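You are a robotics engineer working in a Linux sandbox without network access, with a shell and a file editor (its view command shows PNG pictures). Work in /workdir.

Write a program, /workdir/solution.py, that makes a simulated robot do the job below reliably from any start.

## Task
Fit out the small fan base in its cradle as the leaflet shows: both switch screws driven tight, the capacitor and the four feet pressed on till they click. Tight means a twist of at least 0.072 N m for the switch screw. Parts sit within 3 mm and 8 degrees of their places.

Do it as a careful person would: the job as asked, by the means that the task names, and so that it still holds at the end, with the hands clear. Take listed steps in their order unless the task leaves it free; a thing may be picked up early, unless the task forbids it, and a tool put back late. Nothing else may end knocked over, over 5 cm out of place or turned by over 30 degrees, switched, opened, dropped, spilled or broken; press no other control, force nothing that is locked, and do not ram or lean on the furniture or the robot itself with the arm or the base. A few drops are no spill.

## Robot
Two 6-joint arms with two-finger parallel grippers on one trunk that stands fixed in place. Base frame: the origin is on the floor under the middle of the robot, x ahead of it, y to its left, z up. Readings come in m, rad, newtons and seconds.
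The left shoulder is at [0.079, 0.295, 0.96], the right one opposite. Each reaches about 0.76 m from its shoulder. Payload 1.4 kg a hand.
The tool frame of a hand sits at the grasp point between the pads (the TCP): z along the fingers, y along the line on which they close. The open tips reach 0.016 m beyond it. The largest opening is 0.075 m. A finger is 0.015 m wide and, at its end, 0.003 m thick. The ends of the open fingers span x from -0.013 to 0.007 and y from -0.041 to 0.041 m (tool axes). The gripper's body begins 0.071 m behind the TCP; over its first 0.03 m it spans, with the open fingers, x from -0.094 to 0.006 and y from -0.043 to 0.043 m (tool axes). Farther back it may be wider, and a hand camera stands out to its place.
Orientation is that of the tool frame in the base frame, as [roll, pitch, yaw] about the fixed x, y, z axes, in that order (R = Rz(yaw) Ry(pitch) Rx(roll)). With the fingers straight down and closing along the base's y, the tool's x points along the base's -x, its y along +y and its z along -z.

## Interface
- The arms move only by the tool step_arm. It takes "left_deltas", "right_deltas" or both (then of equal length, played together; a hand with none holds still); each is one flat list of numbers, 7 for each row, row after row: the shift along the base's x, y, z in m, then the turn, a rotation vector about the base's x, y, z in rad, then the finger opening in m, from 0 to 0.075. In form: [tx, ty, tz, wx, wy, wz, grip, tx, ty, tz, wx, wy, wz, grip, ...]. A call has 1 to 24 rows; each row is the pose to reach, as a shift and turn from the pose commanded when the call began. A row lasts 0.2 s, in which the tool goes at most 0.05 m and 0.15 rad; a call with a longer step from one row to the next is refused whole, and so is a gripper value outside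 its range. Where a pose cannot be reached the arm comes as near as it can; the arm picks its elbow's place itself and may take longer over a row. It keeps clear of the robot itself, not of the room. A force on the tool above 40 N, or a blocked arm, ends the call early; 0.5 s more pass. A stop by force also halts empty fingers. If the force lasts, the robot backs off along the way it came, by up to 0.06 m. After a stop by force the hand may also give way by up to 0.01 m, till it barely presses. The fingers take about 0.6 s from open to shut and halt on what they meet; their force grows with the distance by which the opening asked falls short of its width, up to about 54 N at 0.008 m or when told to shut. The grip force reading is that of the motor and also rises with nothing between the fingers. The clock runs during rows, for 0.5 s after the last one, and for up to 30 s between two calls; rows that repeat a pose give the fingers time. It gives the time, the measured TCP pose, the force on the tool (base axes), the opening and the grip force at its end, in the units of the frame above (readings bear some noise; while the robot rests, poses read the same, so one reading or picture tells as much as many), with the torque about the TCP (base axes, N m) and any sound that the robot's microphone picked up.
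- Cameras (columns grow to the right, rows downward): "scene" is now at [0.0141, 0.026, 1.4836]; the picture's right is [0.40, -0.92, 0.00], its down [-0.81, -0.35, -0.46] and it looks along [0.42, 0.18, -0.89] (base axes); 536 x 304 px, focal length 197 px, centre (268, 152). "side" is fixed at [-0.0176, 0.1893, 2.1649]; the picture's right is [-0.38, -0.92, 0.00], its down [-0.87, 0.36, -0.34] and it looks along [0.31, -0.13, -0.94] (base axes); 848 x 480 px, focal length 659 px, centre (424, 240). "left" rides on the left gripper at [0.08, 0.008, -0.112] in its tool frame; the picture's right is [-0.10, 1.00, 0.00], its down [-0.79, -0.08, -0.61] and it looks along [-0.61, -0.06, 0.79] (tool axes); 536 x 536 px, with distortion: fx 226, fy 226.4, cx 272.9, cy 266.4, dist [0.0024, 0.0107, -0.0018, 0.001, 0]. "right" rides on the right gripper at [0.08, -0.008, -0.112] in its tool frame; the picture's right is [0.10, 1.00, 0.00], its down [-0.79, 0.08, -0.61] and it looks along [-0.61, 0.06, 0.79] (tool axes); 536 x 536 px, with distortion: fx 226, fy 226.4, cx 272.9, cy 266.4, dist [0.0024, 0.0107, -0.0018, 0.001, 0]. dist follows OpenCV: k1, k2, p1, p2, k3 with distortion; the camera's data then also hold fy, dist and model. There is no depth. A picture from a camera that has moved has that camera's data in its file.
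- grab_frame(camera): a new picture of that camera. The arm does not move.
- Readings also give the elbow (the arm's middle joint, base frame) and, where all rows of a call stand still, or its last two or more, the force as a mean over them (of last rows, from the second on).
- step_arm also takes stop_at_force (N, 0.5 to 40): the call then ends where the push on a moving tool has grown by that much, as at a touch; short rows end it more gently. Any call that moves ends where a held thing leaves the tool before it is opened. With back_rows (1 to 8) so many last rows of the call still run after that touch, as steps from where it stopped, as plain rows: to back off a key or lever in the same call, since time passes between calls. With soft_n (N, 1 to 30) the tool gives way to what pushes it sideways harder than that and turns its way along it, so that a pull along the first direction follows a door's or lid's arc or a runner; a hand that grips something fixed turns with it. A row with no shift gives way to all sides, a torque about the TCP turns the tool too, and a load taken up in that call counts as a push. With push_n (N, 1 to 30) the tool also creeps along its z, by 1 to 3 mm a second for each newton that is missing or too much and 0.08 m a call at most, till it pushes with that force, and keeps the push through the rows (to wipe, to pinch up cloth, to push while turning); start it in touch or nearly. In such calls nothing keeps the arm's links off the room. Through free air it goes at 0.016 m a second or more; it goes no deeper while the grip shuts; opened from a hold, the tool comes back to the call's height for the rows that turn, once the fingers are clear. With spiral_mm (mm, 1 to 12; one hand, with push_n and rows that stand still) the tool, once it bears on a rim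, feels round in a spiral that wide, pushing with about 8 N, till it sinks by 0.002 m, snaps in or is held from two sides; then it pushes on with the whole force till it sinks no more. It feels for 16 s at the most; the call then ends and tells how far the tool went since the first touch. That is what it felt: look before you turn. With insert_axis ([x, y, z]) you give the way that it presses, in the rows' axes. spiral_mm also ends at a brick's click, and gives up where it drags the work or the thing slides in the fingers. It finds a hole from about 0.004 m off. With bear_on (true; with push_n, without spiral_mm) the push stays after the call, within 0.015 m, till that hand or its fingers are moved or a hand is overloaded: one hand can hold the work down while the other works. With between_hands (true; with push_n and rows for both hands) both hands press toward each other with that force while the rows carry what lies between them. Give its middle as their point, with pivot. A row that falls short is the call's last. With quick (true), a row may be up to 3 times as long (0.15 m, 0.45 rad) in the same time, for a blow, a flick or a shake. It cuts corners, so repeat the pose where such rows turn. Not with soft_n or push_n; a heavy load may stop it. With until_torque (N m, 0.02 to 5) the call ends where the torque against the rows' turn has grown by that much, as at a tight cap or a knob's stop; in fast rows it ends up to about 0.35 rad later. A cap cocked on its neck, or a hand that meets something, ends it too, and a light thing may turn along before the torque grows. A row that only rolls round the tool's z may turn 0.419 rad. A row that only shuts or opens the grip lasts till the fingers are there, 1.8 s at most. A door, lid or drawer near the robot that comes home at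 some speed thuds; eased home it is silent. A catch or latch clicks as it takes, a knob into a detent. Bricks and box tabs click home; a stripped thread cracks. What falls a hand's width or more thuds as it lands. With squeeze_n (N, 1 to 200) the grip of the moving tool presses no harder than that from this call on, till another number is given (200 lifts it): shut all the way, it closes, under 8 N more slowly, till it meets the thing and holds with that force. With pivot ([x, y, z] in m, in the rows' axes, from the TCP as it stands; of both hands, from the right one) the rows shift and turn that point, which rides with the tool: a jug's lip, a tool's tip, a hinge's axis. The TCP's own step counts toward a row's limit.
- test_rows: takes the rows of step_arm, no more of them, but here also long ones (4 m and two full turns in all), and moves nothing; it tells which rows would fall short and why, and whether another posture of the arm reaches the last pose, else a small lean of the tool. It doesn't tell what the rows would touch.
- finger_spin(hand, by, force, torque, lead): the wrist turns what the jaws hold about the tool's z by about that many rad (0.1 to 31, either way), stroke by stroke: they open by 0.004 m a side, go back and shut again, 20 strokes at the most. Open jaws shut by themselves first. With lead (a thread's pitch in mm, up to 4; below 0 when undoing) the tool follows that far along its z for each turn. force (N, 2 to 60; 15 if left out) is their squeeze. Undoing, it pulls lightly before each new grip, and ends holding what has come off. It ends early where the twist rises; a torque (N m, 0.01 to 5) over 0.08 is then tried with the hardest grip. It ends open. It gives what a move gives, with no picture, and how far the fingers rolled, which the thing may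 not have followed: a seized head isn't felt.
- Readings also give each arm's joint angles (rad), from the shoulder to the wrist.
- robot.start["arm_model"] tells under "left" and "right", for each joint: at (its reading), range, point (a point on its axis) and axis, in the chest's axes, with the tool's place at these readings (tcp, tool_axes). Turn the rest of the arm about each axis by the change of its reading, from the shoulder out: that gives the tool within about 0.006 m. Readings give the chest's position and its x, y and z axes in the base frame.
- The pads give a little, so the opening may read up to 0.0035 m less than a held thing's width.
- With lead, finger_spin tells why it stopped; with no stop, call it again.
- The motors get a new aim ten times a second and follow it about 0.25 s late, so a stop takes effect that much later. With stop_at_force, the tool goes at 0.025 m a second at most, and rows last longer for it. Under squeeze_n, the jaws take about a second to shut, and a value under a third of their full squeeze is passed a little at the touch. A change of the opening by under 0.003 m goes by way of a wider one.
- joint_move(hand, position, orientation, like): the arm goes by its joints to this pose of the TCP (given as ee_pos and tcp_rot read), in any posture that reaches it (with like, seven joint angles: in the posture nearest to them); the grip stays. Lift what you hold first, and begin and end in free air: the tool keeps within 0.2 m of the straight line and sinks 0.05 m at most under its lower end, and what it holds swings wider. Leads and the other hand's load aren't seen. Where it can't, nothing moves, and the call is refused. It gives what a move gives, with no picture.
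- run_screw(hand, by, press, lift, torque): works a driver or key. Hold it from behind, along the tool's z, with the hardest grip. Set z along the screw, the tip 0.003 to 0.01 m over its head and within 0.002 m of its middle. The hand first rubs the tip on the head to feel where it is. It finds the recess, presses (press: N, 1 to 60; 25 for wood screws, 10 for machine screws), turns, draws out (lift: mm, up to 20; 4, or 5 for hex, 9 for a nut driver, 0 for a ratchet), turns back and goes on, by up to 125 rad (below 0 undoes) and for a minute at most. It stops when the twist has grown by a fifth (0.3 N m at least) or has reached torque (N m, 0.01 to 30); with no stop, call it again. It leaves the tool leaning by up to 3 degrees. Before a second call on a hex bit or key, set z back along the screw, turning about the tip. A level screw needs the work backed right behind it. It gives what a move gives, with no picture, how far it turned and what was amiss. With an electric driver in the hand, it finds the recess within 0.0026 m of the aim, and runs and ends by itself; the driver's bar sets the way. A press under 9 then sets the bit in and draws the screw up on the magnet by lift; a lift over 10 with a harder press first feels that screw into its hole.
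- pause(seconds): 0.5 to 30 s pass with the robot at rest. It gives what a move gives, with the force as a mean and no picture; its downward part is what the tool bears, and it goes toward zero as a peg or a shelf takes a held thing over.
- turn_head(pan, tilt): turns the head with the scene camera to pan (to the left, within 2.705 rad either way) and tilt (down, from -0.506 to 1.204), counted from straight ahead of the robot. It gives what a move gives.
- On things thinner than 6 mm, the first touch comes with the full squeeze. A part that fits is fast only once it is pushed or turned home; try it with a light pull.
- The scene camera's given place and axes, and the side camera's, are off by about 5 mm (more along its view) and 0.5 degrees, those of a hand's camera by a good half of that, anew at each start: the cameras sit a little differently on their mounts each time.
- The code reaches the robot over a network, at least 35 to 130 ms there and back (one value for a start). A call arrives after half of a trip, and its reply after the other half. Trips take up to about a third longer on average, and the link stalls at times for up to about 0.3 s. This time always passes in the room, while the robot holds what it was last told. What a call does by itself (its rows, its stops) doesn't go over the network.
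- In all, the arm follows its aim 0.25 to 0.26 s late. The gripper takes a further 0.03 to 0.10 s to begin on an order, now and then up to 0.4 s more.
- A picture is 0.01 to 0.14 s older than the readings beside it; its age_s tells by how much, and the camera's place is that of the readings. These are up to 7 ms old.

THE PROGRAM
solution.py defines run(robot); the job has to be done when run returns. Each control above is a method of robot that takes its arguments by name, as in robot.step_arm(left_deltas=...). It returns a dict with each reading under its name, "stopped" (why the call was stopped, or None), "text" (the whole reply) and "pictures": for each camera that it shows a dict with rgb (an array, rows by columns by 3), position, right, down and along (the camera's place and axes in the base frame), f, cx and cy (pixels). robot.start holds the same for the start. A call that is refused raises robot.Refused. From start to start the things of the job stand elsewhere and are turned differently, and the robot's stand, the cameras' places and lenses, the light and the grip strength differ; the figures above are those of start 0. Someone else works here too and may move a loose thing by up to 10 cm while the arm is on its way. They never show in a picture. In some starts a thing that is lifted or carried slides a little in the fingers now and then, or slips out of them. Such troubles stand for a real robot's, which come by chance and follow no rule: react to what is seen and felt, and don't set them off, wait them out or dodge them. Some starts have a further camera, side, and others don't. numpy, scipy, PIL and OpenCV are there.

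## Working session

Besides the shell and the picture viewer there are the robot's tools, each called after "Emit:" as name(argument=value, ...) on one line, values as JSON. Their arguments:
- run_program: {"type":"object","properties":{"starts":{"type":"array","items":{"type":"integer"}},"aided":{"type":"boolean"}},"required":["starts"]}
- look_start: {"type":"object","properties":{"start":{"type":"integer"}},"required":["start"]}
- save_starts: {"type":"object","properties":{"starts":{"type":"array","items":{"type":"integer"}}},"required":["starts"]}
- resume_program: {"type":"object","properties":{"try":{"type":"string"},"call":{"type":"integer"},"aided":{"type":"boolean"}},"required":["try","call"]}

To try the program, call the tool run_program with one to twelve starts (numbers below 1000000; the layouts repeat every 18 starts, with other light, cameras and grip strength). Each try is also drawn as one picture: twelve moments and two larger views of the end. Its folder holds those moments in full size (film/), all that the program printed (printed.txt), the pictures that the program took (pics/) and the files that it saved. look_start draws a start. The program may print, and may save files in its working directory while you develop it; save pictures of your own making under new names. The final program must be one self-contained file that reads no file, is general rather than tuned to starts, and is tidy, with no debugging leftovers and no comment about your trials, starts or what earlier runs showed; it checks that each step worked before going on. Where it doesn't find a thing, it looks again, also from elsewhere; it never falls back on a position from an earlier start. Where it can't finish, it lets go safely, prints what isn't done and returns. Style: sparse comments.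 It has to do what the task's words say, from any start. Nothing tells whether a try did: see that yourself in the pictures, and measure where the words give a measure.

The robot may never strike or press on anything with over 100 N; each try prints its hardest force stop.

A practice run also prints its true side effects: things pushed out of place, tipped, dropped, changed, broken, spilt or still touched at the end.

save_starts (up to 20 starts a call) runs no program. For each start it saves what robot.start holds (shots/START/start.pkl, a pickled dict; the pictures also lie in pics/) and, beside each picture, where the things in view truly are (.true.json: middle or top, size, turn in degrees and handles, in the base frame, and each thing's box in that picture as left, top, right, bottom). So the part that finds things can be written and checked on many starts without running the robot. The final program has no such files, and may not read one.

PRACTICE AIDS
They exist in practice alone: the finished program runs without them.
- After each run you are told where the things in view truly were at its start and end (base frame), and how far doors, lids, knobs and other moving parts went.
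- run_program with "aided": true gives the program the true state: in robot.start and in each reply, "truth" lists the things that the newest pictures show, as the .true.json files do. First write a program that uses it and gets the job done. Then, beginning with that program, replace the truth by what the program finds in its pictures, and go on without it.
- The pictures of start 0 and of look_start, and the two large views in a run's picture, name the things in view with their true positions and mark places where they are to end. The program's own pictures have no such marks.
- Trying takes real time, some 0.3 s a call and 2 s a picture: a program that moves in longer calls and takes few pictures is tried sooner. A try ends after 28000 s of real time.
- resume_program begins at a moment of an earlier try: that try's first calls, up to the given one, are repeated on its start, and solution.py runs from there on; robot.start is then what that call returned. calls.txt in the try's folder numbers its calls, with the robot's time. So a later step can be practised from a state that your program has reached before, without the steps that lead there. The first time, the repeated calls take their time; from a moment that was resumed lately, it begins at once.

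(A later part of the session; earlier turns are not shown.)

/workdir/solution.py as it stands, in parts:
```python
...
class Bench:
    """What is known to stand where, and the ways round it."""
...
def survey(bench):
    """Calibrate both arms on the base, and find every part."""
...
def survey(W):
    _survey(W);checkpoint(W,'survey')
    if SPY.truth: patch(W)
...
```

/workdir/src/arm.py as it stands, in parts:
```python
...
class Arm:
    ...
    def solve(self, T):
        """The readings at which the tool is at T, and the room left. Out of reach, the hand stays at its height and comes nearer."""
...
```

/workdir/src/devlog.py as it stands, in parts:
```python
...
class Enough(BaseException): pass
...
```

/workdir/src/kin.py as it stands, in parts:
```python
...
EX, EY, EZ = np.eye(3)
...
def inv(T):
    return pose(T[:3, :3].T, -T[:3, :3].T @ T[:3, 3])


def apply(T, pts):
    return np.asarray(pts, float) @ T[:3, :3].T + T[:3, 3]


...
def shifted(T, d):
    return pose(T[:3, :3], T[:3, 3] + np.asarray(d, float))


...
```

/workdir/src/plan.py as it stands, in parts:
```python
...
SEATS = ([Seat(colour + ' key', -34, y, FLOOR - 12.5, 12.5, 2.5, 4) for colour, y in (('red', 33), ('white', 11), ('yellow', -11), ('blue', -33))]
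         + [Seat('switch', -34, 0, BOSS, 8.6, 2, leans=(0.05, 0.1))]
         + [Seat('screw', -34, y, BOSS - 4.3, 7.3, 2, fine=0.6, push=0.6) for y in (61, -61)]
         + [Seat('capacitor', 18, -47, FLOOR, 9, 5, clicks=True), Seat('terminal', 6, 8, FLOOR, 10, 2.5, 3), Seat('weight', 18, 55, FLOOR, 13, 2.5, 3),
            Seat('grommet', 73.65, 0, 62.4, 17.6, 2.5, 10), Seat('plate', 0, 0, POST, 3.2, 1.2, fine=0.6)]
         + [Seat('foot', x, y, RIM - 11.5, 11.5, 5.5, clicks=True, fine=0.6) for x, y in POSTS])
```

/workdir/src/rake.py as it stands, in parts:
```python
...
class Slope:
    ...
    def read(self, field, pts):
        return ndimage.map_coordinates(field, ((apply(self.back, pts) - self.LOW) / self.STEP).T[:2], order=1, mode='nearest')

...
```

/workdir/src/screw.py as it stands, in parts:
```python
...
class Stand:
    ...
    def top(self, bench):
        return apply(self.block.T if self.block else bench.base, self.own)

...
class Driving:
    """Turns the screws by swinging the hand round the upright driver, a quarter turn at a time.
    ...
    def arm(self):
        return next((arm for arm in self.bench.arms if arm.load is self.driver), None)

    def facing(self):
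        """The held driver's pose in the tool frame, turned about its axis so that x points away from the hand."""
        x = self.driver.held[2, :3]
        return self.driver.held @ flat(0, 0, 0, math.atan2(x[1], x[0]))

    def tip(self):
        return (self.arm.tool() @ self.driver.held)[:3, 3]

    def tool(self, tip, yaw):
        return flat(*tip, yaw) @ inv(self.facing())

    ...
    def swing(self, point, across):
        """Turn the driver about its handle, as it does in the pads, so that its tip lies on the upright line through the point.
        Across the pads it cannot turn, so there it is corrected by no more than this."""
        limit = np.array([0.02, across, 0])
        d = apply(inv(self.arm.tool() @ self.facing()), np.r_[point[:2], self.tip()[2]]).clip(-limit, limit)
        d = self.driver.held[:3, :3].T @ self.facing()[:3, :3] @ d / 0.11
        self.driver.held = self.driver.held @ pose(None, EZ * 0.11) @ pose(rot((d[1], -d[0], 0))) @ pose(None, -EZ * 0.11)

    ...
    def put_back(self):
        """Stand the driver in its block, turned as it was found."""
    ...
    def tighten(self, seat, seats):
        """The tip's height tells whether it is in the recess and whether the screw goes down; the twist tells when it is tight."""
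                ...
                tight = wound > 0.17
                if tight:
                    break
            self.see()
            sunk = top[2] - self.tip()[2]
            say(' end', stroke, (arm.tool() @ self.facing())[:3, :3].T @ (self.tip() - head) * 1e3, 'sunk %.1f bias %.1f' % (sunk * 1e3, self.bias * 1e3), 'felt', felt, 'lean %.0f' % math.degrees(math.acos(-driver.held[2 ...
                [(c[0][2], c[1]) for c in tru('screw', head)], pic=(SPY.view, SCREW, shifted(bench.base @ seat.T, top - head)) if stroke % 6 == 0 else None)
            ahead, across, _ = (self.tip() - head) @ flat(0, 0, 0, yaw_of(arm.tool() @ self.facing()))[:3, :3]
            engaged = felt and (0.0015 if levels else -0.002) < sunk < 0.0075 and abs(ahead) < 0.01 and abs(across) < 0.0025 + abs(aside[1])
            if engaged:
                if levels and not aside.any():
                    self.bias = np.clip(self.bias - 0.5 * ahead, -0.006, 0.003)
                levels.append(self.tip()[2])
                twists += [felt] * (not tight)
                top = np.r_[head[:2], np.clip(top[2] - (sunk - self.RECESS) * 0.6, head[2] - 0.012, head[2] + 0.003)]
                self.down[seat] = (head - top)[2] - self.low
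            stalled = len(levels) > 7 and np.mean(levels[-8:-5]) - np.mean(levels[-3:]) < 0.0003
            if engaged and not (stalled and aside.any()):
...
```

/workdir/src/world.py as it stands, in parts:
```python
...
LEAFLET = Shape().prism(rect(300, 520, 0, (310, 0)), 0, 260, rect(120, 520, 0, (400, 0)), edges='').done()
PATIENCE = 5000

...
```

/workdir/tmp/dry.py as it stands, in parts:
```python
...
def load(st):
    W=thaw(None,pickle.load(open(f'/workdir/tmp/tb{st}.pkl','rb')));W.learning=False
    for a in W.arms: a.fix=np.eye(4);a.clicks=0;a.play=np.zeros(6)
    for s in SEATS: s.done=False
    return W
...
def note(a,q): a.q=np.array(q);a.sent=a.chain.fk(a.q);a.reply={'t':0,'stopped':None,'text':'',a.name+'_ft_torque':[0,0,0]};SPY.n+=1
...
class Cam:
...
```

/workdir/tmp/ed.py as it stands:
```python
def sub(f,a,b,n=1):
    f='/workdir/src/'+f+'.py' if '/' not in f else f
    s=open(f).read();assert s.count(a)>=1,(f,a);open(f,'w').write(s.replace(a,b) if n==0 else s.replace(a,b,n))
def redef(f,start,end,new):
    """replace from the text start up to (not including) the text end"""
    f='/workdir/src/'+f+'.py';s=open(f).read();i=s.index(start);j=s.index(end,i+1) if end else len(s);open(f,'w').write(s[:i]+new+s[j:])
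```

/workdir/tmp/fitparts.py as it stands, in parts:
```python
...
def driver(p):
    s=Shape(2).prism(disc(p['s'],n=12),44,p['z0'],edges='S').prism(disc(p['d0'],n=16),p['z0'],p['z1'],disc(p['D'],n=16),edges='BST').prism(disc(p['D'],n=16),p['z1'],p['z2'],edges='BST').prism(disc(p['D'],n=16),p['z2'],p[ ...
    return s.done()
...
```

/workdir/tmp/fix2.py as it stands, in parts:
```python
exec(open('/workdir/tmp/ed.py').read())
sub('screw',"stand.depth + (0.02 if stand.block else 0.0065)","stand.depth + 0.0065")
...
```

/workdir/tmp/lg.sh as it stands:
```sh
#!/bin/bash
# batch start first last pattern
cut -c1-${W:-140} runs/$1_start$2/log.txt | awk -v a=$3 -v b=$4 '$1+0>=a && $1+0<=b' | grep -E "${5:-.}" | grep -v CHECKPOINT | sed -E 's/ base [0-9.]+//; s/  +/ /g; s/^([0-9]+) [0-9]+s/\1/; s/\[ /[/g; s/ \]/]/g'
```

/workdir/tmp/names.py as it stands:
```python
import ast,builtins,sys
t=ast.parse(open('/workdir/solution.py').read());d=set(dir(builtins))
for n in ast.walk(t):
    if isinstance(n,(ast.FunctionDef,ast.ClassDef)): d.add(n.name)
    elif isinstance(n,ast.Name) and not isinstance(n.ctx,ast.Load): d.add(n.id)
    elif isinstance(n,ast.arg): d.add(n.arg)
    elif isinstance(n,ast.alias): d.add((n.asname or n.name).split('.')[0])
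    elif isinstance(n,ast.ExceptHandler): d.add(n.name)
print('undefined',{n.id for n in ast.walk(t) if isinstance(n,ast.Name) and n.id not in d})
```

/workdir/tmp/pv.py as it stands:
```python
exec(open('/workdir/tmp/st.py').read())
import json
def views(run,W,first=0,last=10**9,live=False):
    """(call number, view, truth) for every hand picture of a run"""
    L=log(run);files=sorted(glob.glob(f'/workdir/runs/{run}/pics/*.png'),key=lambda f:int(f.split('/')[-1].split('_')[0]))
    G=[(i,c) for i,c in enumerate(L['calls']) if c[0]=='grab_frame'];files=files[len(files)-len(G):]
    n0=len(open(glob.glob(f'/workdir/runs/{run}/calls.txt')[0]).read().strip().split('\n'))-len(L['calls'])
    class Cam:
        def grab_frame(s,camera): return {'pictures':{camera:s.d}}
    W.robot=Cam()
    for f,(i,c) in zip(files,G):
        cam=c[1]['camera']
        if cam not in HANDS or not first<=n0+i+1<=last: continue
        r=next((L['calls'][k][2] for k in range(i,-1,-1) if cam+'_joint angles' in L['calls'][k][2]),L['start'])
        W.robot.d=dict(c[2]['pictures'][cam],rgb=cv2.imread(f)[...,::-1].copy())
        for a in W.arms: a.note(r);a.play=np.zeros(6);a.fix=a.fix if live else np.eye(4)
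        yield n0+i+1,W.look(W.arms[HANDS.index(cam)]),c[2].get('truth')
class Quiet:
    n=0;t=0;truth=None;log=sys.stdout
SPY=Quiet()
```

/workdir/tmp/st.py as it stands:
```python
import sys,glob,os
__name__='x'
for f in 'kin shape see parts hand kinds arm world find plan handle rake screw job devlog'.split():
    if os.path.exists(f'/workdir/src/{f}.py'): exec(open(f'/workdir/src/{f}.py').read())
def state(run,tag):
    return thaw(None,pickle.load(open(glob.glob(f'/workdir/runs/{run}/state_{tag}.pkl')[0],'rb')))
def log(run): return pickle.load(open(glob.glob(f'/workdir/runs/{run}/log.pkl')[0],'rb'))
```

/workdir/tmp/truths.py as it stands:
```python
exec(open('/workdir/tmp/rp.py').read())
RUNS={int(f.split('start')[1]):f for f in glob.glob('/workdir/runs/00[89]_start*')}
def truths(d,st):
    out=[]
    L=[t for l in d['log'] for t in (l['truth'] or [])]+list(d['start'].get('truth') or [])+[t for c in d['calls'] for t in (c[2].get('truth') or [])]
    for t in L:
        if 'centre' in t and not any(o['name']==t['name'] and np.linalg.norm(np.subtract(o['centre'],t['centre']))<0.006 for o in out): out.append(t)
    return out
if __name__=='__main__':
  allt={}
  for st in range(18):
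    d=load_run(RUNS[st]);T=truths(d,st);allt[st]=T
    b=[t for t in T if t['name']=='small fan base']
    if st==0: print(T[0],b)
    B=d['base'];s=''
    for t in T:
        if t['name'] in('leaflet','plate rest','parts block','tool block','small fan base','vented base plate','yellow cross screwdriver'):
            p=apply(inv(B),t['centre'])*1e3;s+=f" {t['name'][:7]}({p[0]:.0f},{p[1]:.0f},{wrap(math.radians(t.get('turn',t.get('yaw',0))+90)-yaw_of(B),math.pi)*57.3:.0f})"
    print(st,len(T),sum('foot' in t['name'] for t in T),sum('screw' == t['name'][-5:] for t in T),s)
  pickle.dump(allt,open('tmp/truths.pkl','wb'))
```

```bash
cd /workdir; cat >> tmp/ends.py <<'E'
print('=====')
print('good deep dips',[(r[0][:3]+r[0][-3:],r[1],r[2],r[3],r[4],r[8]) for r in good if r[8]<-3.3])
print('good far ahead',[(r[0][:3]+r[0][-3:],r[1],r[2],r[3],r[4],r[8]) for r in good if abs(r[2])>4.4])
print('late not turned, low',[(r[0][:3]+r[0][-3:],r[1],r[2],r[3],r[4],r[8],r[7]) for r in rows if r[5] is not None and r[5]<25 and r[6] and -7.3<r[8]<-3.3])
E
python tmp/ends.py | sed -n '/=====/,$p' | cut -c1-2500; W=170 tmp/lg.sh 037 167 2335 2565 "SLID|aim|stuck|feel|IN |gauge|take" | head -60
```

```text
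=====
good deep dips [('034129', 1, 0.6, -0.3, 5.0, -4.0), ('034129', 1, 0.4, 0.1, 5.0, -3.5), ('034130', 6, -0.3, -0.9, 4.7, -4.3), ('034130', 12, -1.1, -3.2, 6.8, -3.9), ('034130', 13, 0.3, 0.0, 4.7, -3.6), ('034130', 25, 0.6, 0.3, 4.5, -3.5), ('034130', 26, 0.8, 0.5, 4.5, -3.5), ('034130', 27, 0.7, 0.4, 4.8, -3.7), ('034130', 28, 0.8, 0.3, 5.0, -3.9), ('034130', 29, 0.8, 0.4, 5.3, -4.3), ('034130', 30, 0.7, 0.4, 5.5, -4.5), ('034130', 31, 0.7, 0.3, 5.6, -4.5), ('034130', 32, 0.5, 0.2, 5.8, -4.6), ('034130', 33, 0.6, 0.2, 6.1, -4.9), ('035142', 22, -3.9, 3.5, 13.3, -13.3), ('035154', 24, 1.5, -0.0, 5.1, -3.9), ('037161', 4, 0.5, -0.1, 5.2, -4.0), ('037161', 13, 1.2, 1.9, 5.3, -4.9), ('037161', 21, 11.0, 0.8, 7.0, -4.6)]
good far ahead [('034128', 15, 5.8, 0.1, 3.3, -1.8), ('034128', 16, 5.0, -0.1, 3.2, -1.8), ('034128', 17, 4.6, -0.1, 2.9, -1.7), ('034136', 22, 4.6, -0.3, 3.5, -2.3), ('034136', 15, 4.7, 0.2, 3.1, -1.6), ('034136', 17, 4.8, -0.0, 2.9, -1.7), ('034136', 20, 7.1, 0.2, 3.9, -2.7), ('034136', 21, 5.1, 0.0, 3.1, -1.8), ('034136', 23, 4.6, 0.1, 2.9, -1.9), ('034136', 25, 5.1, -0.1, 4.0, -2.6), ('035141', 9, 4.6, 0.3, 3.2, -1.4), ('035142', 15, 5.4, 0.3, 3.3, -1.4), ('035142', 16, 5.0, 0.1, 3.0, -1.4), ('035142', 17, 4.9, 0.2, 2.9, -1.2), ('035142', 18, 4.9, 0.2, 2.8, -1.4), ('035142', 19, 8.5, 0.3, 2.6, -1.4), ('037161', 21, 11.0, 0.8, 7.0, -4.6)]
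late not turned, low [('034130', 35, 0.7, 0.3, 5.9, -5.4, 0.792), ('034130', 4, 1.1, 0.3, 10.0, -7.2, 0.797), ('034130', 7, -22.2, -12.2, 32.6, -6.5, 0.797), ('034135', 1, -0.2, -0.5, 14.8, -5.5, 0.792), ('034135', 2, 2.6, 6.2, 7.9, -6.7, 0.792), ('034135', 3, -2.9, 1.2, 7.9, -5.2, 0.792), ('034135', 4, -0.2, 4.8, 7.9, -5.5, 0.792), ('034135', 5, 0.8, -0.6, 12.9, -5.4, 0.792), ('034135', 6, 4.2, 6.1, 8.1, -5.7, 0.792), ('034135', 7, -19.2, -13.1, 22.0, -6.0, 0.792), ('034135', 8, 2.7, -0.3, 16.5, -6.1, 0.792), ('034135', 9, -0.5, -5.3, 8.2, -5.8, 0.792), ('034135', 10, 3.4, -0.5, 15.6, -6.5, 0.792), ('034135', 11, -15.9, -13.7, 21.9, -5.5, 0.792), ('034135', 12, 1.4, -5.2, 8.2, -5.4, 0.792), ('035142', 20, 12.4, -6.3, 4.3, -4.7, 0.793), ('035142', 21, 13.4, -6.9, 4.5, -4.7, 0.793), ('037161', 23, 6.4, -0.8, 5.6, -5.1, 0.793), ('037161', 10, -16.4, -17.4, 29.6, -4.7, 0.796), ('037161', 14, -17.5, -18.8, 28.6, -3.7, 0.796), ('037161', 8, -20.3, -18.9, 31.3, -6.0, 0.795), ('037161', 9, -14.0, -18.2, 32.4, -6.5, 0.795)]
2338 aim 0.8 q2 0.85 [0.2 0.1 14.5] aside [0. 0.]
2342 stuck [-6.3 -8.2 6.6] xyz [-0.7 -0.2 11.3] TRUE [0, -5, 11] tilt 1
2346 aim 0.4 q2 0.80 [1.7 0.7 15.1] aside [0.92 0.6]
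2348 SLID share 0.77 was 0.42 n 71 [0.1 -0. 0.4 -3.1 34.7 3.]
2350 IN foot attempt 1
2375 take foot right q2 1.24 slack 24 room 2 off 0.7 [-0. -0. -0.9 0.9 -2.4 -5.1] gap 18.4 of 20.0
2377 gauge share 0.92 n 74 [-2.1 -0.2 -1. -7.2 -3.6 8.1]
2393 feel [1.3 -1.4 6.7] xyz [2.6 -3.1 10.5] TRUE [1, -9, 10] tilt 0
2395 feel [1.1 -2.8 6.9] xyz [2.8 -2.8 10.4] TRUE [2, -9, 10] tilt 0
2405 aim 0.5 q2 0.97 [0.5 0.4 15.5] aside [0. 0.]
2407 SLID share 0.96 was 0.55 n 46 [0.2 0.1 0.8 0.7 -11.6 -0.6]
2409 stuck [3.3 -25.8 20.9] xyz [1.3 1.4 10.2] TRUE [1, -4, 11] tilt 1
2413 aim 0.9 q2 0.98 [1.6 1.6 16.3] aside [0.73 0.82]
2417 stuck [-1. -19. 9.] xyz [0.9 1.2 10.9] TRUE [1, -4, 11] tilt 1
2427 aim 0.9 q2 0.93 [-0.5 -0.4 15.1] aside [-0.73 -0.82]
2431 SLID share 1.00 was 0.65 n 46 [0.1 -0. 0.8 0.1 -2.3 -0.1]
2431 stuck [-3.4 -9.4 3.3] xyz [0.2 0.5 10.3] TRUE [0, -5, 10] tilt 1
2449 aim 2.1 q2 0.97 [-0.2 1.2 10.8] aside [-0.34 0.97]
2451 SLID share 1.00 was 0.69 n 46 [-0.1 0.1 0.6 2.1 1.1 -2.6]
2453 stuck [-1.3 -17.6 -1.4] xyz [0.7 1.9 10.1] TRUE [0, -3, 11] tilt 1
2463 aim 0.9 q2 0.98 [2.9 2.1 15.1] aside [1.8 1.5]
2465 SLID share 0.98 was 0.66 n 46 [-0.2 0.1 0.4 0.9 -3.5 -1.1]
2467 stuck [-5.1 -17.9 -12.] xyz [1.3 0.3 10.3] TRUE [1, -4, 11] tilt 0
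2471 gauge share 0.86 n 76 [-2.1 -0.2 -1. -5. -4.5 5.6]
2485 feel [4.2 7.7 0.5] xyz [1.6 -3.8 9.8] TRUE [1, -10, 10] tilt 0
2487 feel [4.6 6.8 -1.3] xyz [1.8 -3.6 9.9] TRUE [1, -10, 10] tilt 0
2489 SLID share 0.80 was 0.41 n 76 [0.2 0.1 0.8 -0.1 14.3 -0.1]
2497 aim 0.9 q2 0.96 [0.4 0.4 13.6] aside [0. 0.]
2501 stuck [4.2 -3.7 8.7] xyz [0.5 0.1 10.2] TRUE [1, -5, 11] tilt 1
2507 aim 0.4 q2 1.02 [1. -0.2 14.9] aside [0.34 -0.97]
2511 stuck [-6.3 -5.5 -6.7] xyz [0.1 -1.2 10.6] TRUE [1, -5, 11] tilt 1
2527 aim 1.0 q2 1.01 [1.8 1.6 15.5] aside [0.7 1.4]
2531 stuck [-3.1 -12.3 0.1] xyz [2.2 2.1 10.8] TRUE [3, -2, 11] tilt 1
2543 SLID share 0.83 was 0.53 n 60 [-0.3 -0. 1. -1.4 74.6 0.7]
2549 aim 2.0 q2 1.10 [-1.9 -1. 15.8] aside [-1.8 -1.5]
2553 stuck [-2.6 -15.4 -6.1] xyz [-1.9 -0.7 10.3] TRUE [-1, -5, 11] tilt 6
2559 aim 0.6 q2 1.13 [2.9 2.9 13.9] aside [2.2 2.5]
2562 IN foot attempt 9
```

```bash
cd /workdir; cat > tmp/fix3.py <<'E'
exec(open('/workdir/tmp/ed.py').read())
sub('screw','''            engaged = felt and (0.0015 if levels else -0.002) < sunk < 0.0075 and abs(ahead) < 0.01 and abs(across) < 0.0025 + abs(aside[1])
''','''            centred = abs(ahead) < (0.01 if level > top[2] - 0.004 else 0.004 + abs(aside[0])) and abs(across) < 0.0025 + abs(aside[1])
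            engaged = felt and centred and (0.0015 if levels else -0.002) < sunk < 0.0075
''')
sub('world','PATIENCE = 5000','PATIENCE = 4300')
E
python tmp/fix3.py; cat tmp/dry.py | head -70; cat tmp/wk2.py | head -60; cat strip.py | head -50; cat build.sh
```

```text
# dry run on a true bench with a perfect kinematic robot and blind cameras
exec(open('/workdir/tmp/st.py').read())
import time
class Dry:
    Refused=KeyError
    def __init__(s): s.n=0;s.t=0;s.truth=None;s.log=sys.stdout
def load(st):
    W=thaw(None,pickle.load(open(f'/workdir/tmp/tb{st}.pkl','rb')));W.learning=False
    for a in W.arms: a.fix=np.eye(4);a.clicks=0;a.play=np.zeros(6)
    for s in SEATS: s.done=False
    return W
SPY=Dry();cv2.imwrite=lambda *a:0
def note(a,q): a.q=np.array(q);a.sent=a.chain.fk(a.q);a.reply={'t':0,'stopped':None,'text':'',a.name+'_ft_torque':[0,0,0]};SPY.n+=1
def follow(a,path,grip=None,**k): note(a,path[-1]);a.gap=a.gap if a.load else a.grip;return True
def settle(a,goal,w,offset=0,tries=0): note(a,a.solve(shifted(goal(),EZ*(np.ravel(offset*np.ones(6))[2]*0.002)))[0]);return 0
def dip(a,d,f=0,at=None): note(a,a.solve(shifted(a.tool(),-EZ*d*(not FEEL[0] or d>0.0035)))[0]);a.clicks+=f>15
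FEEL=[0];_feel=Fitting.feel
def feel(s): FEEL[0]=1;_feel(s);FEEL[0]=0
Fitting.feel=feel
def shake(a,path,*k): note(a,path[-1])
def fingers(a,g): a.grip=g;a.gap=g if g else WIDTH[0]
WIDTH=[0.022];Arm.follow,Arm.settle,Arm.dip,Arm.shake,Arm.fingers=follow,settle,dip,shake,fingers
PIC=pickle.load(open('/workdir/runs/017_start50/log.pkl','rb'))['start']['pictures']
class Cam:
    def grab_frame(s,camera): return {'pictures':{camera:dict(PIC[camera],rgb=np.full((536,536,3),128,np.uint8))}}
_take=take
def take(b,m,t): WIDTH[0]=m.width-0.0015;r=_take(b,m,t);WIDTH[0]=0.022;return r
_confirm=confirm
def confirm(b,v,t):
    T=t.T;r=_confirm(b,v,t);t.T=T;v.arm.fix=np.eye(4);return None if r is None else True
def recover(b,t,n,v=()): t.T=shifted(t.T,(n-t.at)*(1,1,0))
_gauge=gauge
def gauge(v): _gauge(v);return True
_sits=sits
BAD=[int(os.environ.get('BAD',0))]
def sits(v,t): _sits(v,t);BAD[0]-=1;return BAD[0]<0
_sight=Driving.sight
Driving.sight=lambda s,*a:(_sight(s,*a),True)[1]
_look=Stand.look
def look(s,*a): v=_look(s,*a);s.lost=False;return v
Stand.look=look
if __name__=='x' and len(sys.argv)>2:
    W=load(int(sys.argv[1]));W.robot=Cam();checkpoint=lambda *a:0
    steps(W,eval(sys.argv[2]))
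import sys;sys.argv=['x']
exec(open('/workdir/tmp/dry.py').read())
W=load(0);W.robot=Cam()
for a in W.arms: a.reply={'t':0}
_sd=release;N=[0]
def release(b,a,**k):
    N[0]+=1
    if N[0]==2: raise Trouble('test')
    if N[0]==4: raise ValueError('test')
    _sd(b,a,**k)
survey=lambda b:0
Driving.tighten=lambda s,seat,seats:(s.fetch(seats) if s.arm is None else 0,setattr(seat,'fast',True))
Bench=lambda r:W
Bench.park=type(W).park
Bench.look=type(W).look
run(None)
"""clean build: src without the say statements"""
import ast,re,sys
src=''.join(open('/workdir/src/%s.py'%f).read() for f in 'kin shape see parts hand kinds arm world find plan handle rake screw job'.split())
lines=src.split('\n');kill=set()
def said(n): return isinstance(n,ast.Expr) and isinstance(n.value,ast.Call) and isinstance(n.value.func,ast.Name) and n.value.func.id.startswith('say')
for node in ast.walk(ast.parse(src)):
    for field in ('body','orelse','finalbody'):
        body=getattr(node,field,None)
        if isinstance(body,list) and body:
            if all(said(n) for n in body): print('ONLY SAY',body[0].lineno,lines[body[0].lineno-1])
            for n in body:
                if said(n):
                    assert lines[n.lineno-1].strip().startswith('say'),lines[n.lineno-1]
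                    kill|=set(range(n.lineno-1,n.end_lineno))
out='\n'.join(l for i,l in enumerate(lines) if i not in kill)
tree=ast.parse(out)
open(sys.argv[1] if len(sys.argv)>1 else '/workdir/solution.py','w').write(out)
print(len(out.split('\n')),'lines; leftovers:',re.findall(r'\b(?:say\w*|dbg|tru|tru_in|SPY|truth)\b',out))
for f in ast.walk(tree):
    if isinstance(f,ast.FunctionDef):
        st={n.id for n in ast.walk(f) if isinstance(n,ast.Name) and isinstance(n.ctx,ast.Store)}|{a.arg for a in f.args.args}|{h.name for h in ast.walk(f) if isinstance(h,ast.ExceptHandler) and h.name}
        ld={n.id for n in ast.walk(f) if isinstance(n,ast.Name) and isinstance(n.ctx,ast.Load)}
        un=st-ld-{'_','self'}
        if un: print('unused in',f.name,un)
words=re.findall(r'\w+',out)
import collections;c=collections.Counter(words)
defs={n.name for n in ast.walk(tree) if isinstance(n,(ast.FunctionDef,ast.ClassDef))}|{t.id for n in tree.body if isinstance(n,ast.Assign) for t in ast.walk(n) if isinstance(t,ast.Name) and isinstance(t.ctx,ast.Store)}
print('defined once only:',sorted(d for d in defs if c[d]<2))
attrs={n.attr for n in ast.walk(tree) if isinstance(n,ast.Attribute) and isinstance(n.ctx,ast.Store)}-{n.attr for n in ast.walk(tree) if isinstance(n,ast.Attribute) and isinstance(n.ctx,ast.Load)}
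print('attributes never read:',attrs)
print('long lines:',sum(len(l)>160 for l in out.split('\n')))
#!/bin/bash
cd /workdir; cat src/{kin,shape,see,parts,hand,kinds,arm,world}.py src/{find,plan,handle,rake,screw,job}.py "$@" > solution.py; python -c "import ast;ast.parse(open('solution.py').read())"
```

```bash
cd /workdir; ls runs/037_start175/pics | head -5; ls runs/037_start175/pics | wc -l; ls tmp/*replay* tmp/rp* 2>/dev/null; cat > tmp/t3.py <<'E'
import sys;sys.argv=['x']
exec(open('/workdir/tmp/dry.py').read())
W=load(16);W.robot=Cam()
for a in W.arms: a.reply={'t':0}
D=Driving(W);n=[0]
def mind():
    n[0]+=1
    if n[0]>4: raise Enough()
W.mind_time=mind
def dip(a,d,f=0,at=None): note(a,a.solve(shifted(a.tool(),-EZ*(d-0.003)))[0])
Arm.dip=dip
try: D.tighten(SEATS[5],SEATS[5:7])
except Enough: print('enough',D.bias)
# swing
h=D.driver.held.copy();F=D.arm.tool()@D.facing()
for d,lim in (((0.003,0.004,0),0.0007),((-0.002,-0.001,0),0.003)):
    D.driver.held=h;D.swing(apply(F,d),lim);print('swing',apply(inv(F),D.tip())*1e3)
D.driver.held=h
def dip(a,d,f=0,at=None): note(a,a.solve(shifted(a.tool(),-EZ*d))[0])
Arm.dip=dip
D.block.depth=0.04
try: D.put_back()
except Trouble as e: print('T',e)
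E
cd tmp/dry; timeout 150 python ../t3.py 2>&1 | cut -c1-170 | tail -70
```

```text
000_left.json
000_left.png
000_right.json
000_right.png
000_scene.json
1898
tmp/replay.py
tmp/rp.py
0 0s direct right 56.0 0.1
2 0s   block share 0.00 n 232 base 0.00 [0. 0. 0.]
2 0s   sight share 0.00 n 83 lean [0. 0.] tip z 745.5 []
3 0s   block share 0.00 n 250 base 0.00 [0. 0. 0.]
3 0s   sight share 0.00 n 95 lean [0. 0.] tip z 745.5 []
3 0s   sight share 0.00 n 95 lean [0. 0.] tip z 745.5 []
4 0s   block share 0.00 n 250 base 0.00 [0. 0. 0.]
4 0s   sight share 0.00 n 95 lean [0. 0.] tip z 745.5 []
4 0s   sight share 0.00 n 95 lean [0. 0.] tip z 745.5 []
5 0s take driver right off 0.0 gap 22.0 []
5 0s   block share 0.00 n 250 base 0.00 [0. 0. 0.]
6 0s   slide None
6 0s   in hand share 0.00 [0. 0. 0. 0. 0. 0.] grip [-0.   0.   1.3  0.   0.2 -0. ] []
7 0s   slide None
9 0s   slide None
10 0s  point 0.0 q2 0.77 [0.1 0.  5.1]
11 0s   slide None
11 0s  dip 0 [ 0.1  0.1 -2.9] aside [0. 0.]
16 0s   slide None
16 0s  end 0 [-2.   0.1 -2.9] sunk 2.9 bias -2.0 felt [0, 0, 0, 0, 0] lean 56 []
18 0s   slide None
19 0s  point 0.0 q2 0.82 [0.1 0.  5.1]
20 0s   slide None
20 0s  dip 1 [ 0.1  0.1 -2.9] aside [0. 0.]
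25 0s   slide None
25 0s  end 1 [-2.   0.1 -2.9] sunk 2.9 bias -2.0 felt [0, 0, 0, 0, 0] lean 55 []
27 0s   slide None
28 0s  point 0.0 q2 0.79 [0.1 0.  5.1]
29 0s   slide None
29 0s  dip 2 [ 0.1  0.1 -2.9] aside [0. 0.]
34 0s   slide None
34 0s  end 2 [-1.   0.1 -2.9] sunk 2.9 bias -1.0 felt [0, 0, 0, 0, 0] lean 54 []
36 0s   slide None
37 0s  point 0.0 q2 0.77 [0.1 0.  5.1]
38 0s   slide None
38 0s  dip 3 [ 0.1  0.1 -2.9] aside [0. 0.]
43 0s   slide None
43 0s  end 3 [-0.5  0.1 -3. ] sunk 2.9 bias -0.5 felt [0, 0, 0, 0, 0] lean 53 []
enough -0.000271476534129083
swing [3.  0.7 0. ]
swing [-2. -1.  0.]
45 0s   block share 0.00 n 130 base 0.00 [0. 0. 0.]
46 0s   block share 0.00 n 122 base 0.00 [0. 0. 0.]
46 0s   slide None
47 0s   block share 0.00 n 171 base 0.00 [0. 0. 0.]
47 0s   slide None
48 0s  point 0.0 q2 1.84 [0.  0.  5.1]
50 0s   block share 0.00 n 187 base 0.00 [0. 0. 0.]
50 0s   slide None
50 0s   depth [ 0.   0.  -8.9] []
51 0s   block share 0.00 n 213 base 0.00 [0. 0. 0.]
51 0s   slide None
51 0s   depth [  0.    0.  -20.9] []
52 0s   block share 0.00 n 238 base 0.00 [0. 0. 0.]
52 0s   slide None
52 0s   depth [  0.    0.  -32.8] []
53 0s   block share 0.00 n 243 base 0.00 [0. 0. 0.]
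53 0s   slide None
53 0s   depth [  0.    0.  -44.8] []
53 0s stood deep 44.8
55 0s stood yaw off home -0 []
```

```bash
cd /workdir; grep -n "def look\b" -A32 src/world.py | head -60; grep -n "robot\." src/*.py | grep -v devlog | cut -c1-170; head -5 runs/037_start175/calls.txt | cut -c1-200
```

```text
230:    def look(self, arm, target=None):
231-        view = View(self.robot.grab_frame(camera=arm.name)['pictures'][arm.name])
232-        view.arm, view.q, view.play, view.gap, view.earlier = arm, arm.q, arm.play, arm.gap, arm.fix
233-        view.beside, view.seen, view.share, view.target = (arm.partner.tool(), arm.partner.gap), None, 0.0, target
234-        self.dress(view)
235-        # seen edge on, the near rim and the far rim are too easily mixed up
236-        rays = view.T[:3, 3] - apply(self.base, BASE.P[view.visible(BASE, self.base)])
237-        if np.sum(rays[:, 2] > 0.17 * np.linalg.norm(rays, axis=1)) > (150 if self.learning else 60):
238-            known = sum(s[0] is arm for s in self.rig.sightings) > 3
239-            fit = fit_edges(BASE, self.base, [view], [0.006] * 3 + [0.02] * 3, (5, 4, 3, 2, 1.5, 1.5)) if known else None
240-            if fit is None or fit.share < 0.6:
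241-                search = (42, (-0.1, -0.05, 0, 0.05, 0.1)) if self.learning else (15,)
242-                guess = view.T @ inv(swing_to_match(BASE, self.base, view, *search)) @ self.base
243-                other = fit_edges(BASE, guess, [view], [0.02] * 3 + [0.1] * 3, (10, 8, 6, 5, 4, 3, 2, 2, 1.5, 1.5)) if self.learning else \
244-                    fit_edges(BASE, guess, [view], [0.006] * 3 + [0.02] * 3, (6, 5, 4, 3, 2, 1.5, 1.5), self.base)
245-                fit = other if fit is None or other.share > fit.share + 0.1 else fit
246-            view.share = fit.share
247-            if fit.share > 0.5:
248-                view.seen, view.info = inv(view.T) @ fit.T, fit.info
249-                if self.learning:
250-                    self.rig.add(view, fit)
251-                self.dress(view)
252-        arm.fix = view.fix
253-        view.hiders += [(BASE, self.base, 0), (CRADLE, self.base, 0)]
254-        return view
255-
256-    def find_base(self):
257-        pan, tilt = self.robot.start['head pan, tilt']
258-        for turn in (0, 0.4, -0.4, 0.8, -0.8):
259-            self.robot.turn_head(pan=pan + turn, tilt=tilt)
260-            view = View(self.robot.grab_frame(camera='scene')['pictures']['scene'])
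261-            hsv = cv2.cvtColor(view.rgb, cv2.COLOR_RGB2HSV)
262-            teal = (abs(hsv[..., 0] - 92.0) < 9) & (hsv[..., 1] > 90) & (hsv[..., 2] > 30)
src/arm.py:48:        self.robot, self.name, self.chain = robot, name, Chain(robot.start, name)
src/arm.py:50:        self.note(robot.start)
src/arm.py:51:        self.lens = inv(self.chain.fk(self.q)) @ View(robot.start['pictures'][name]).told
src/arm.py:148:            self.note(self.robot.step_arm(**{self.name + '_deltas': np.ravel(rows[:n]).tolist()}, **options))
src/arm.py:238:            self.note(self.robot.joint_move(hand=self.name, position=T[:3, 3].tolist(), orientation=turn, like=like))
src/arm.py:239:        except self.robot.Refused:
src/devarm.py:7:        s.r=robot;s.h=h;s.c=Chain(start or robot.start,h);s.cmd=read_pose(robot.start,h);s.g=0.075;s.log=[];s.o=robot.start
src/world.py:231:        view = View(self.robot.grab_frame(camera=arm.name)['pictures'][arm.name])
src/world.py:257:        pan, tilt = self.robot.start['head pan, tilt']
src/world.py:259:            self.robot.turn_head(pan=pan + turn, tilt=tilt)
src/world.py:260:            view = View(self.robot.grab_frame(camera='scene')['pictures']['scene'])
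1 0.8 s joint_move
2 4.0 s step_arm
3 4.7 s joint_move
4 7.5 s step_arm
5 8.5 s turn_head
```

```bash
cd /workdir; cat tmp/replay.py | head -40; echo ---; cat tmp/rp.py | head -40; ls runs/037_start175/pics | sed -n 6,24p | tr '\n' ' '
```

```text
import os;os.environ['SRC']='kin shape see parts hand kinds arm world find plan devlog'
__name__='x'
exec(open('/workdir/tmp/truths.py').read())
TR=pickle.load(open('tmp/truths.pkl','rb'))
SHORT={'ballast weight':'weight','cord grommet':'grommet','piano switch':'switch','push-in foot':'foot','run capacitor':'capacitor','switch screw':'screw','terminal block':'terminal','vented base plate':'plate','yellow cross screwdriver':'driver'}
def short(n): return SHORT.get(n,n.replace('piano ',''))
def true_base(st):
    t=[t for t in TR[st] if t['name']=='small fan base'][0];return flat(t['centre'][0],t['centre'][1],TABLE,math.radians(t['yaw']+90))
def true_bench(st):
    """bench with things from the truth and clutter from the pictures"""
    d=load_run(RUNS[st]);W=bench_of(d);M=W.base@inv(true_base(st));views=[]
    F=pickle.load(open(f'tmp/found{st}.pkl','rb'))[0]
    for t in TR[st]:
        n=short(t['name'])
        if n in KINDS:
            k=KINDS[n];r={58:1,90:2,180:3,78:1}.get(t['tilt'],0);c=apply(M,t['centre'])
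            th=Thing(n,flat(c[0],c[1],TABLE,math.radians(t['yaw']+90)+yaw_of(M))@k.rests[r],r);W.things.append(th)
    for n,r,T in F:
        if n in('driver','tool block','parts block') and not any(t.name==n for t in W.things): W.things.append(Thing(n,T,0))
    for l in d['log']:
        v=View(pic_of(d,l['call']));v.arm=W.arms[HANDS.index(l['arm'])];v.q,v.play,v.gap=l['q'],l['play'],l['gap'];v.beside=(flat(0,0,3),0.075);W.dress(v);views.append(v)
    W.clutter=Clutter(W.base,[(v,screened(W,v,True)) for v in views]);W.ceiling=TABLE
    W.front=min(apply(inv(W.base),t.at)[0] for t in W.things)
    return W
---
exec(open('/workdir/tmp/pv.py').read())
W=state('032_start111','11');L=log('032_start111');a,r=W.arms
for k in (365,):
    for x in W.arms: x.note(L['calls'][k-1][2]);x.fix=np.eye(4)
def show(call):
    kw=L['calls'][call-1][1];rows=np.reshape(kw['left_deltas'],(-1,7));end=L['calls'][call-1][2]
    prev=L['calls'][call-2][2] if 'left_joint angles' in L['calls'][call-2][2] else L['calls'][call-3][2]
    a.note(prev);T0=a.chain.fk(a.q);out=[]
    for row in rows:
        T=pose(rot(row[3:6])@T0[:3,:3],T0[:3,3]+row[:3]);q=a.chain.ik(T)[0];a.grip=row[6]
        out.append((*np.round(apply(inv(W.base),a.tool(q)[:3,3])*1e3).astype(int).tolist(),round(q[2],2),int(W.room(a,a.tool(q),alone=True)[0]*1e3)))
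    print(call,[tuple(map(float,o)) for o in out])
show(366);show(368)
000_scene.png 000_side.json 000_side.png 007_scene.json 007_scene.png 009_left.json 009_left.png 012_left.json 012_left.png 016_left.json 016_left.png 019_left.json 019_left.png 021_left.json 021_left.png 023_left.json 023_left.png 027_left.json 027_left.png 
```

```bash
cd /workdir; python strip.py; python tmp/names.py; cat > tmp/t4.py <<'E'
import sys,pickle,glob,numpy as np
from PIL import Image
run_=sys.argv[1];last=int(sys.argv[2])
exec(open('/workdir/solution.py').read())
np.set_printoptions(precision=1,suppress=True)
L=pickle.load(open(f'/workdir/runs/{run_}/log.pkl','rb'))
class Out(BaseException): pass
class Rep:
    Refused=KeyError
    def __init__(s): s.start=L['start'];s.n=0
    def __getattr__(s,k):
        def g(**kw):
            if s.n>=last or L['calls'][s.n][0]!=k: raise Out((s.n,k))
            o=dict(L['calls'][s.n][2]);s.n+=1
            if k=='grab_frame':
                c=kw['camera'];f=sorted(glob.glob(f'/workdir/runs/{run_}/pics/{s.n:03d}_{c}.png'))[0]
                o['pictures']={c:dict(o['pictures'][c],rgb=np.array(Image.open(f).convert('RGB')))}
            return o
        return g
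_fs=false_screws
def false_screws(bench,found,views):
    f=list(_fs(bench,found,views))
    print(R.n,'screws',[(apply(inv(bench.base),s.at)[:2]*1e3,round(float(s.merit),1),s.rest,s in f) for s in found if s.name=='screw'],flush=True)
    return f
_gl=glance
def glance(bench,t,*a,**k):
    print(R.n,'glance',apply(inv(bench.base),t)*1e3,flush=True);return _gl(bench,t,*a,**k)
R=Rep();W=Bench(R)
try: survey(W);print('survey done at',R.n,[t.name for t in W.things if t.T is None])
except Out as e: print('out',e)
E
(timeout 200 python tmp/t4.py 037_start160 60 > tmp/t4b.out 2>&1 &); timeout 200 python tmp/t4.py 037_start175 46; sleep 3; cat tmp/t4b.out; grep -m1 "CHECKPOINT survey" runs/037_start160/log.txt
```

```text
3377 lines; leftovers: ['says']
defined once only: []
attributes never read: set()
long lines: 5
undefined set()
Traceback (most recent call last):
  File "/workdir/tmp/t4.py", line 29, in <module>
    try: survey(W);print('survey done at',R.n,[t.name for t in W.things if t.T is None])
         ~~~~~~^^^
  File "<string>", line 1746, in survey
  File "<string>", line 1215, in find_base
  File "/workdir/tmp/t4.py", line 16, in g
    c=kw['camera'];f=sorted(glob.glob(f'/workdir/runs/{run_}/pics/{s.n:03d}_{c}.png'))[0]
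                     ~~~~~~~~~~~~~~~~~~~~~~~~~~~~~~~~~~~~~~~~~~~~~~~~~~~~~~~~~~~~~~~~~^^^
IndexError: list index out of range
47 100s CHECKPOINT survey
Traceback (most recent call last):
  File "/workdir/tmp/t4.py", line 29, in <module>
    try: survey(W);print('survey done at',R.n,[t.name for t in W.things if t.T is None])
         ~~~~~~^^^
  File "<string>", line 1746, in survey
  File "<string>", line 1215, in find_base
  File "/workdir/tmp/t4.py", line 16, in g
    c=kw['camera'];f=sorted(glob.glob(f'/workdir/runs/{run_}/pics/{s.n:03d}_{c}.png'))[0]
                     ~~~~~~~~~~~~~~~~~~~~~~~~~~~~~~~~~~~~~~~~~~~~~~~~~~~~~~~~~~~~~~~~~^^^
IndexError: list index out of range
```

```bash
cd /workdir; python - <<'E'
import pickle
L=pickle.load(open('/workdir/runs/037_start175/log.pkl','rb'))
print([i+1 for i,c in enumerate(L['calls'][:30]) if c[0]=='grab_frame'])
E
sed -i 's/{s.n:03d}_{c}/{s.n+1:03d}_{c}/' tmp/t4.py
(timeout 200 python tmp/t4.py 037_start160 60 > tmp/t4b.out 2>&1 &); timeout 200 python tmp/t4.py 037_start175 46; sleep 3; cat tmp/t4b.out
```

```text
[6, 8, 10, 13, 15, 17, 19, 21, 23, 25, 30]
Traceback (most recent call last):
  File "/workdir/tmp/t4.py", line 29, in <module>
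    try: survey(W);print('survey done at',R.n,[t.name for t in W.things if t.T is None])
         ~~~~~~^^^
  File "<string>", line 1746, in survey
  File "<string>", line 1215, in find_base
  File "/workdir/tmp/t4.py", line 16, in g
    c=kw['camera'];f=sorted(glob.glob(f'/workdir/runs/{run_}/pics/{s.n+1:03d}_{c}.png'))[0]
                     ~~~~~~~~~~~~~~~~~~~~~~~~~~~~~~~~~~~~~~~~~~~~~~~~~~~~~~~~~~~~~~~~~~~^^^
IndexError: list index out of range
Traceback (most recent call last):
  File "/workdir/tmp/t4.py", line 29, in <module>
    try: survey(W);print('survey done at',R.n,[t.name for t in W.things if t.T is None])
         ~~~~~~^^^
  File "<string>", line 1751, in survey
  File "<string>", line 1163, in look_at
  File "<string>", line 1186, in look
  File "/workdir/tmp/t4.py", line 16, in g
    c=kw['camera'];f=sorted(glob.glob(f'/workdir/runs/{run_}/pics/{s.n+1:03d}_{c}.png'))[0]
                     ~~~~~~~~~~~~~~~~~~~~~~~~~~~~~~~~~~~~~~~~~~~~~~~~~~~~~~~~~~~~~~~~~~~^^^
IndexError: list index out of range
```

```bash
cd /workdir; python - <<'E'
s=open('tmp/t4.py').read()
s=s.replace("f=sorted(glob.glob(f'/workdir/runs/{run_}/pics/{s.n+1:03d}_{c}.png'))[0]","f=PICS.pop(0);assert f.endswith(c+'.png'),f")
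s=s.replace("class Out","PICS=sorted((f for f in glob.glob(f'/workdir/runs/{run_}/pics/*.png') if '/000_' not in f),key=lambda f:int(f.split('/')[-1].split('_')[0]))\nclass Out")
open('tmp/t4.py','w').write(s)
E
(timeout 200 python tmp/t4.py 037_start160 60 > tmp/t4b.out 2>&1 &); timeout 200 python tmp/t4.py 037_start175 46; sleep 3; cat tmp/t4b.out
```

```text
44 glance [ -79.9 -348.     3.9]
46 screws [(array([ -83.2, -343.6]), 12.0, 0, False), (array([ -83.5, -343.7]), 1.3, 0, True)]
46 glance [109.  -46.5   8. ]
out (46, 'step_arm')
45 glance [107.7 -91.   12.3]
47 screws [(array([136.5, -51.2]), 11.1, 0, False), (array([-218. ,   39.8]), 11.0, 0, False)]
survey done at 47 []
```

```bash
cd /workdir; (cd tmp/dry; timeout 200 python ../wk2.py > ../wk2.out 2>&1 &) ; grep -n -B8 -A6 "set down \[.* 10.7\]" runs/037_start169/log.txt | cut -c1-210 | sed -E 's/  +/ /g'; grep -h "not set down" runs/03[3-7]*/log.txt | cut -c1-100 | head
```

```text
564-2413 3091s depth [ 1.8 0.2 -40.2] [([0.726, -0.141, 0.811], -119.0, 1)]
565-2416 3096s stood deep 40.2 yaw off home -0 [([0.725, -0.141, 0.811], -119.0, 3)]
566-2416 3096s STEP 11
567-2416 3096s CHECKPOINT 11
568-2416 3096s move capacitor right cost 4.2 tilt 6 0 0.0 
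569-2418 3102s confirm capacitor share 0.86 presence 0.92 base 0.00 [-2.7 -1.1 -1.9]
570-2432 3114s take capacitor right q2 1.21 slack 24 room 12 off 0.8 [ -0.2 0.4 -1. -7.1 -14.1 -1.8] gap 41.0 of 42.0
571-2434 3116s gauge share 0.89 n 225 base 0.00 [-0. 0.2 -0. 8.4 5.1 2.9]
572:2447 3134s set down [-2.9 0.5 10.7] [0.45 0. 0.75] [([0.442, 0.024, 0.752], 29.0, 124)]
573-2447 3134s move capacitor left cost 2.4 tilt 36 None 0.0 
574-2451 3145s confirm capacitor share 0.24 presence 0.72 base 0.00 [-2.4 0.8 -3.1]
575-2451 3145s search [('capacitor', 1, 1.8)] missing []
576-2453 3150s search [('capacitor', 1, 2.5)] missing []
577-2453 3150s move capacitor right cost 0.5 tilt 0 None 0.0 
578-2458 3166s confirm capacitor share 0.46 presence 0.98 base 0.98 [-0.8 4.5 -0.4]
```

```bash
cd /workdir; python - <<'E'
import pickle,numpy as np
np.set_printoptions(precision=3,suppress=True,linewidth=200)
L=pickle.load(open('/workdir/runs/037_start169/log.pkl','rb'))['calls']
for i in range(2433,2448):
    k,kw,o=L[i]
    cap=[(t['centre'],t['tilt']) for t in o.get('truth') or [] if 'capacitor' in t['name']]
    d=np.reshape(kw.get('right_deltas',[0]*7),(-1,7))
    print(i+1,k,len(d),d[-1][[0,1,2,6]],np.array(o.get('right_ee_pos',[0])),np.array(o.get('right_wrist_force',[0])),o.get('right_finger_gap'),np.array(o.get('right_joint angles',[0])),cap)
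E
sed -n '/def settle/,/def fingers/p' src/arm.py
```

```text
2434 grab_frame 1 [0 0 0 0] [0] [0] None [0] [([0.47, -0.219, 0.782], 0)]
2435 step_arm 13 [-0.022  0.221 -0.038  0.   ] [0.455 0.006 0.791] [0.5 0.3 1.6] 0.041 [0.539 1.025 0.    1.072 1.018 1.477 1.607] [([0.456, -0.002, 0.77], 1)]
2436 step_arm 3 [-0.001  0.001 -0.016  0.   ] [0.455 0.006 0.785] [-0.9 -0.1  3.7] 0.041 [0.539 1.028 0.    1.091 0.991 1.475 1.611] [([0.455, -0.002, 0.765], 1)]
2437 grab_frame 1 [0 0 0 0] [0] [0] None [0] [([0.455, -0.002, 0.765], 1)]
2438 step_arm 3 [0.005 0.003 0.015 0.   ] [0.455 0.006 0.786] [2.  0.6 3.1] 0.041 [0.539 1.026 0.    1.091 0.991 1.475 1.611] [([0.455, -0.002, 0.765], 1)]
2439 step_arm 3 [-0.     0.001  0.001  0.   ] [0.455 0.007 0.786] [-1.9 -1.9  1.3] 0.041 [0.539 1.026 0.    1.089 0.99  1.471 1.611] [([0.455, -0.001, 0.765], 1)]
2440 step_arm 3 [ 0.001 -0.001 -0.     0.   ] [0.455 0.008 0.786] [-4.7 -3.1  1. ] 0.041 [0.539 1.026 0.    1.089 0.988 1.466 1.611] [([0.456, 0.0, 0.765], 1)]
2441 step_arm 3 [-0.  0. -0.  0.] [0.456 0.007 0.786] [3.3 2.6 2.2] 0.041 [0.539 1.026 0.    1.089 0.988 1.468 1.611] [([0.456, 0.0, 0.765], 1)]
2442 step_arm 3 [-0.01  -0.005 -0.017  0.   ] [0.455 0.007 0.785] [-2.7 -2.6  4.6] 0.041 [0.538 1.03  0.    1.091 0.988 1.466 1.611] [([0.456, 0.0, 0.765], 1)]
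2443 step_arm 3 [-0.001 -0.    -0.001  0.   ] [0.455 0.007 0.785] [-1.5 -1.5  4.4] 0.041 [0.539 1.03  0.    1.091 0.986 1.464 1.611] [([0.456, 0.0, 0.765], 1)]
2444 step_arm 3 [-0.  0. -0.  0.] [0.455 0.007 0.785] [-2.6 -1.1  5.7] 0.041 [0.539 1.03  0.    1.089 0.986 1.464 1.611] [([0.456, 0.0, 0.765], 1)]
2445 step_arm 5 [0.008 0.005 0.024 0.   ] [0.455 0.008 0.786] [7.2 3.7 1.3] 0.041 [0.539 1.026 0.    1.091 0.986 1.463 1.611] [([0.456, 0.0, 0.765], 1)]
2446 step_arm 2 [0.    0.001 0.002 0.058] [0.455 0.008 0.786] [ 1.8  0.8 -0.5] 0.0581 [0.539 1.025 0.    1.094 0.984 1.464 1.611] [([0.442, 0.024, 0.752], 124)]
2447 step_arm 5 [ 0.006 -0.002  0.049  0.058] [0.455 0.005 0.816] [-0.7  0.2 -3.3] 0.0581 [0.534 0.984 0.    1.049 1.075 1.463 1.609] [([0.442, 0.024, 0.752], 124)]
2448 step_arm 21 [-0.235 -0.552  0.241  0.058] [ 0.236 -0.55   1.082] [ 3.1 -1.8  2.8] 0.0581 [-0.96  -0.101  0.     1.541  1.199  1.569  0.002] [([0.442, 0.024, 0.752], 124)]
    def settle(self, goal, weights, offset=0, tries=10):
        """Pulse the joints that serve best, till the tool's weighted error (shift and turn, base axes) is under 1.
        goal gives the wanted pose anew after each pulse, as the play in the gears shows only in pictures."""
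        more, errors = self.more.copy(), []
        for turn in range(tries + 1):
            T, tool = goal(), self.tool()
            error = weights @ np.r_[(T - tool)[:3, 3], rotvec(T[:3, :3] @ tool[:3, :3].T)] + offset
            errors.append(np.linalg.norm(error))
            if errors[-1] < 1 or turn == tries or turn > 3 and min(errors[-4:]) > max(2.5, 0.9 * errors[-5]):
                self.more = np.clip(more, 0, 0.012) * (errors[-1] > 2.5)
                return errors[-1]
            J, best = weights @ self.chain.jacobian(self.q + self.errors[:6]), (np.inf, None)
            risk = 0.02 + 0.15 * np.sum((J * SCATTER) ** 2, 0)
            for chosen in list(itertools.product((0, 1), repeat=6))[1:]:
                A = J * chosen
                step = np.linalg.solve(A.T @ A + np.eye(6) * 300, A.T @ error)
                cost = np.sum((error - J @ step) ** 2) + 300 * step @ step + np.dot(chosen, np.minimum(risk, 0.7))
                best = min(best, (cost, step), key=lambda b: b[0])
            step, before = best[1] / max(1, abs(best[1]).max() / 0.025), self.q
            way = (step > 0).astype(int), np.arange(6)
            self.pulse(step, more[way])
            if self.halted:
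                return 9.0
            more[way] += np.clip((step - self.q + before) * np.sign(step) * 0.6, -0.003, 0.004)

    def fingers(self, grip, **options):
```

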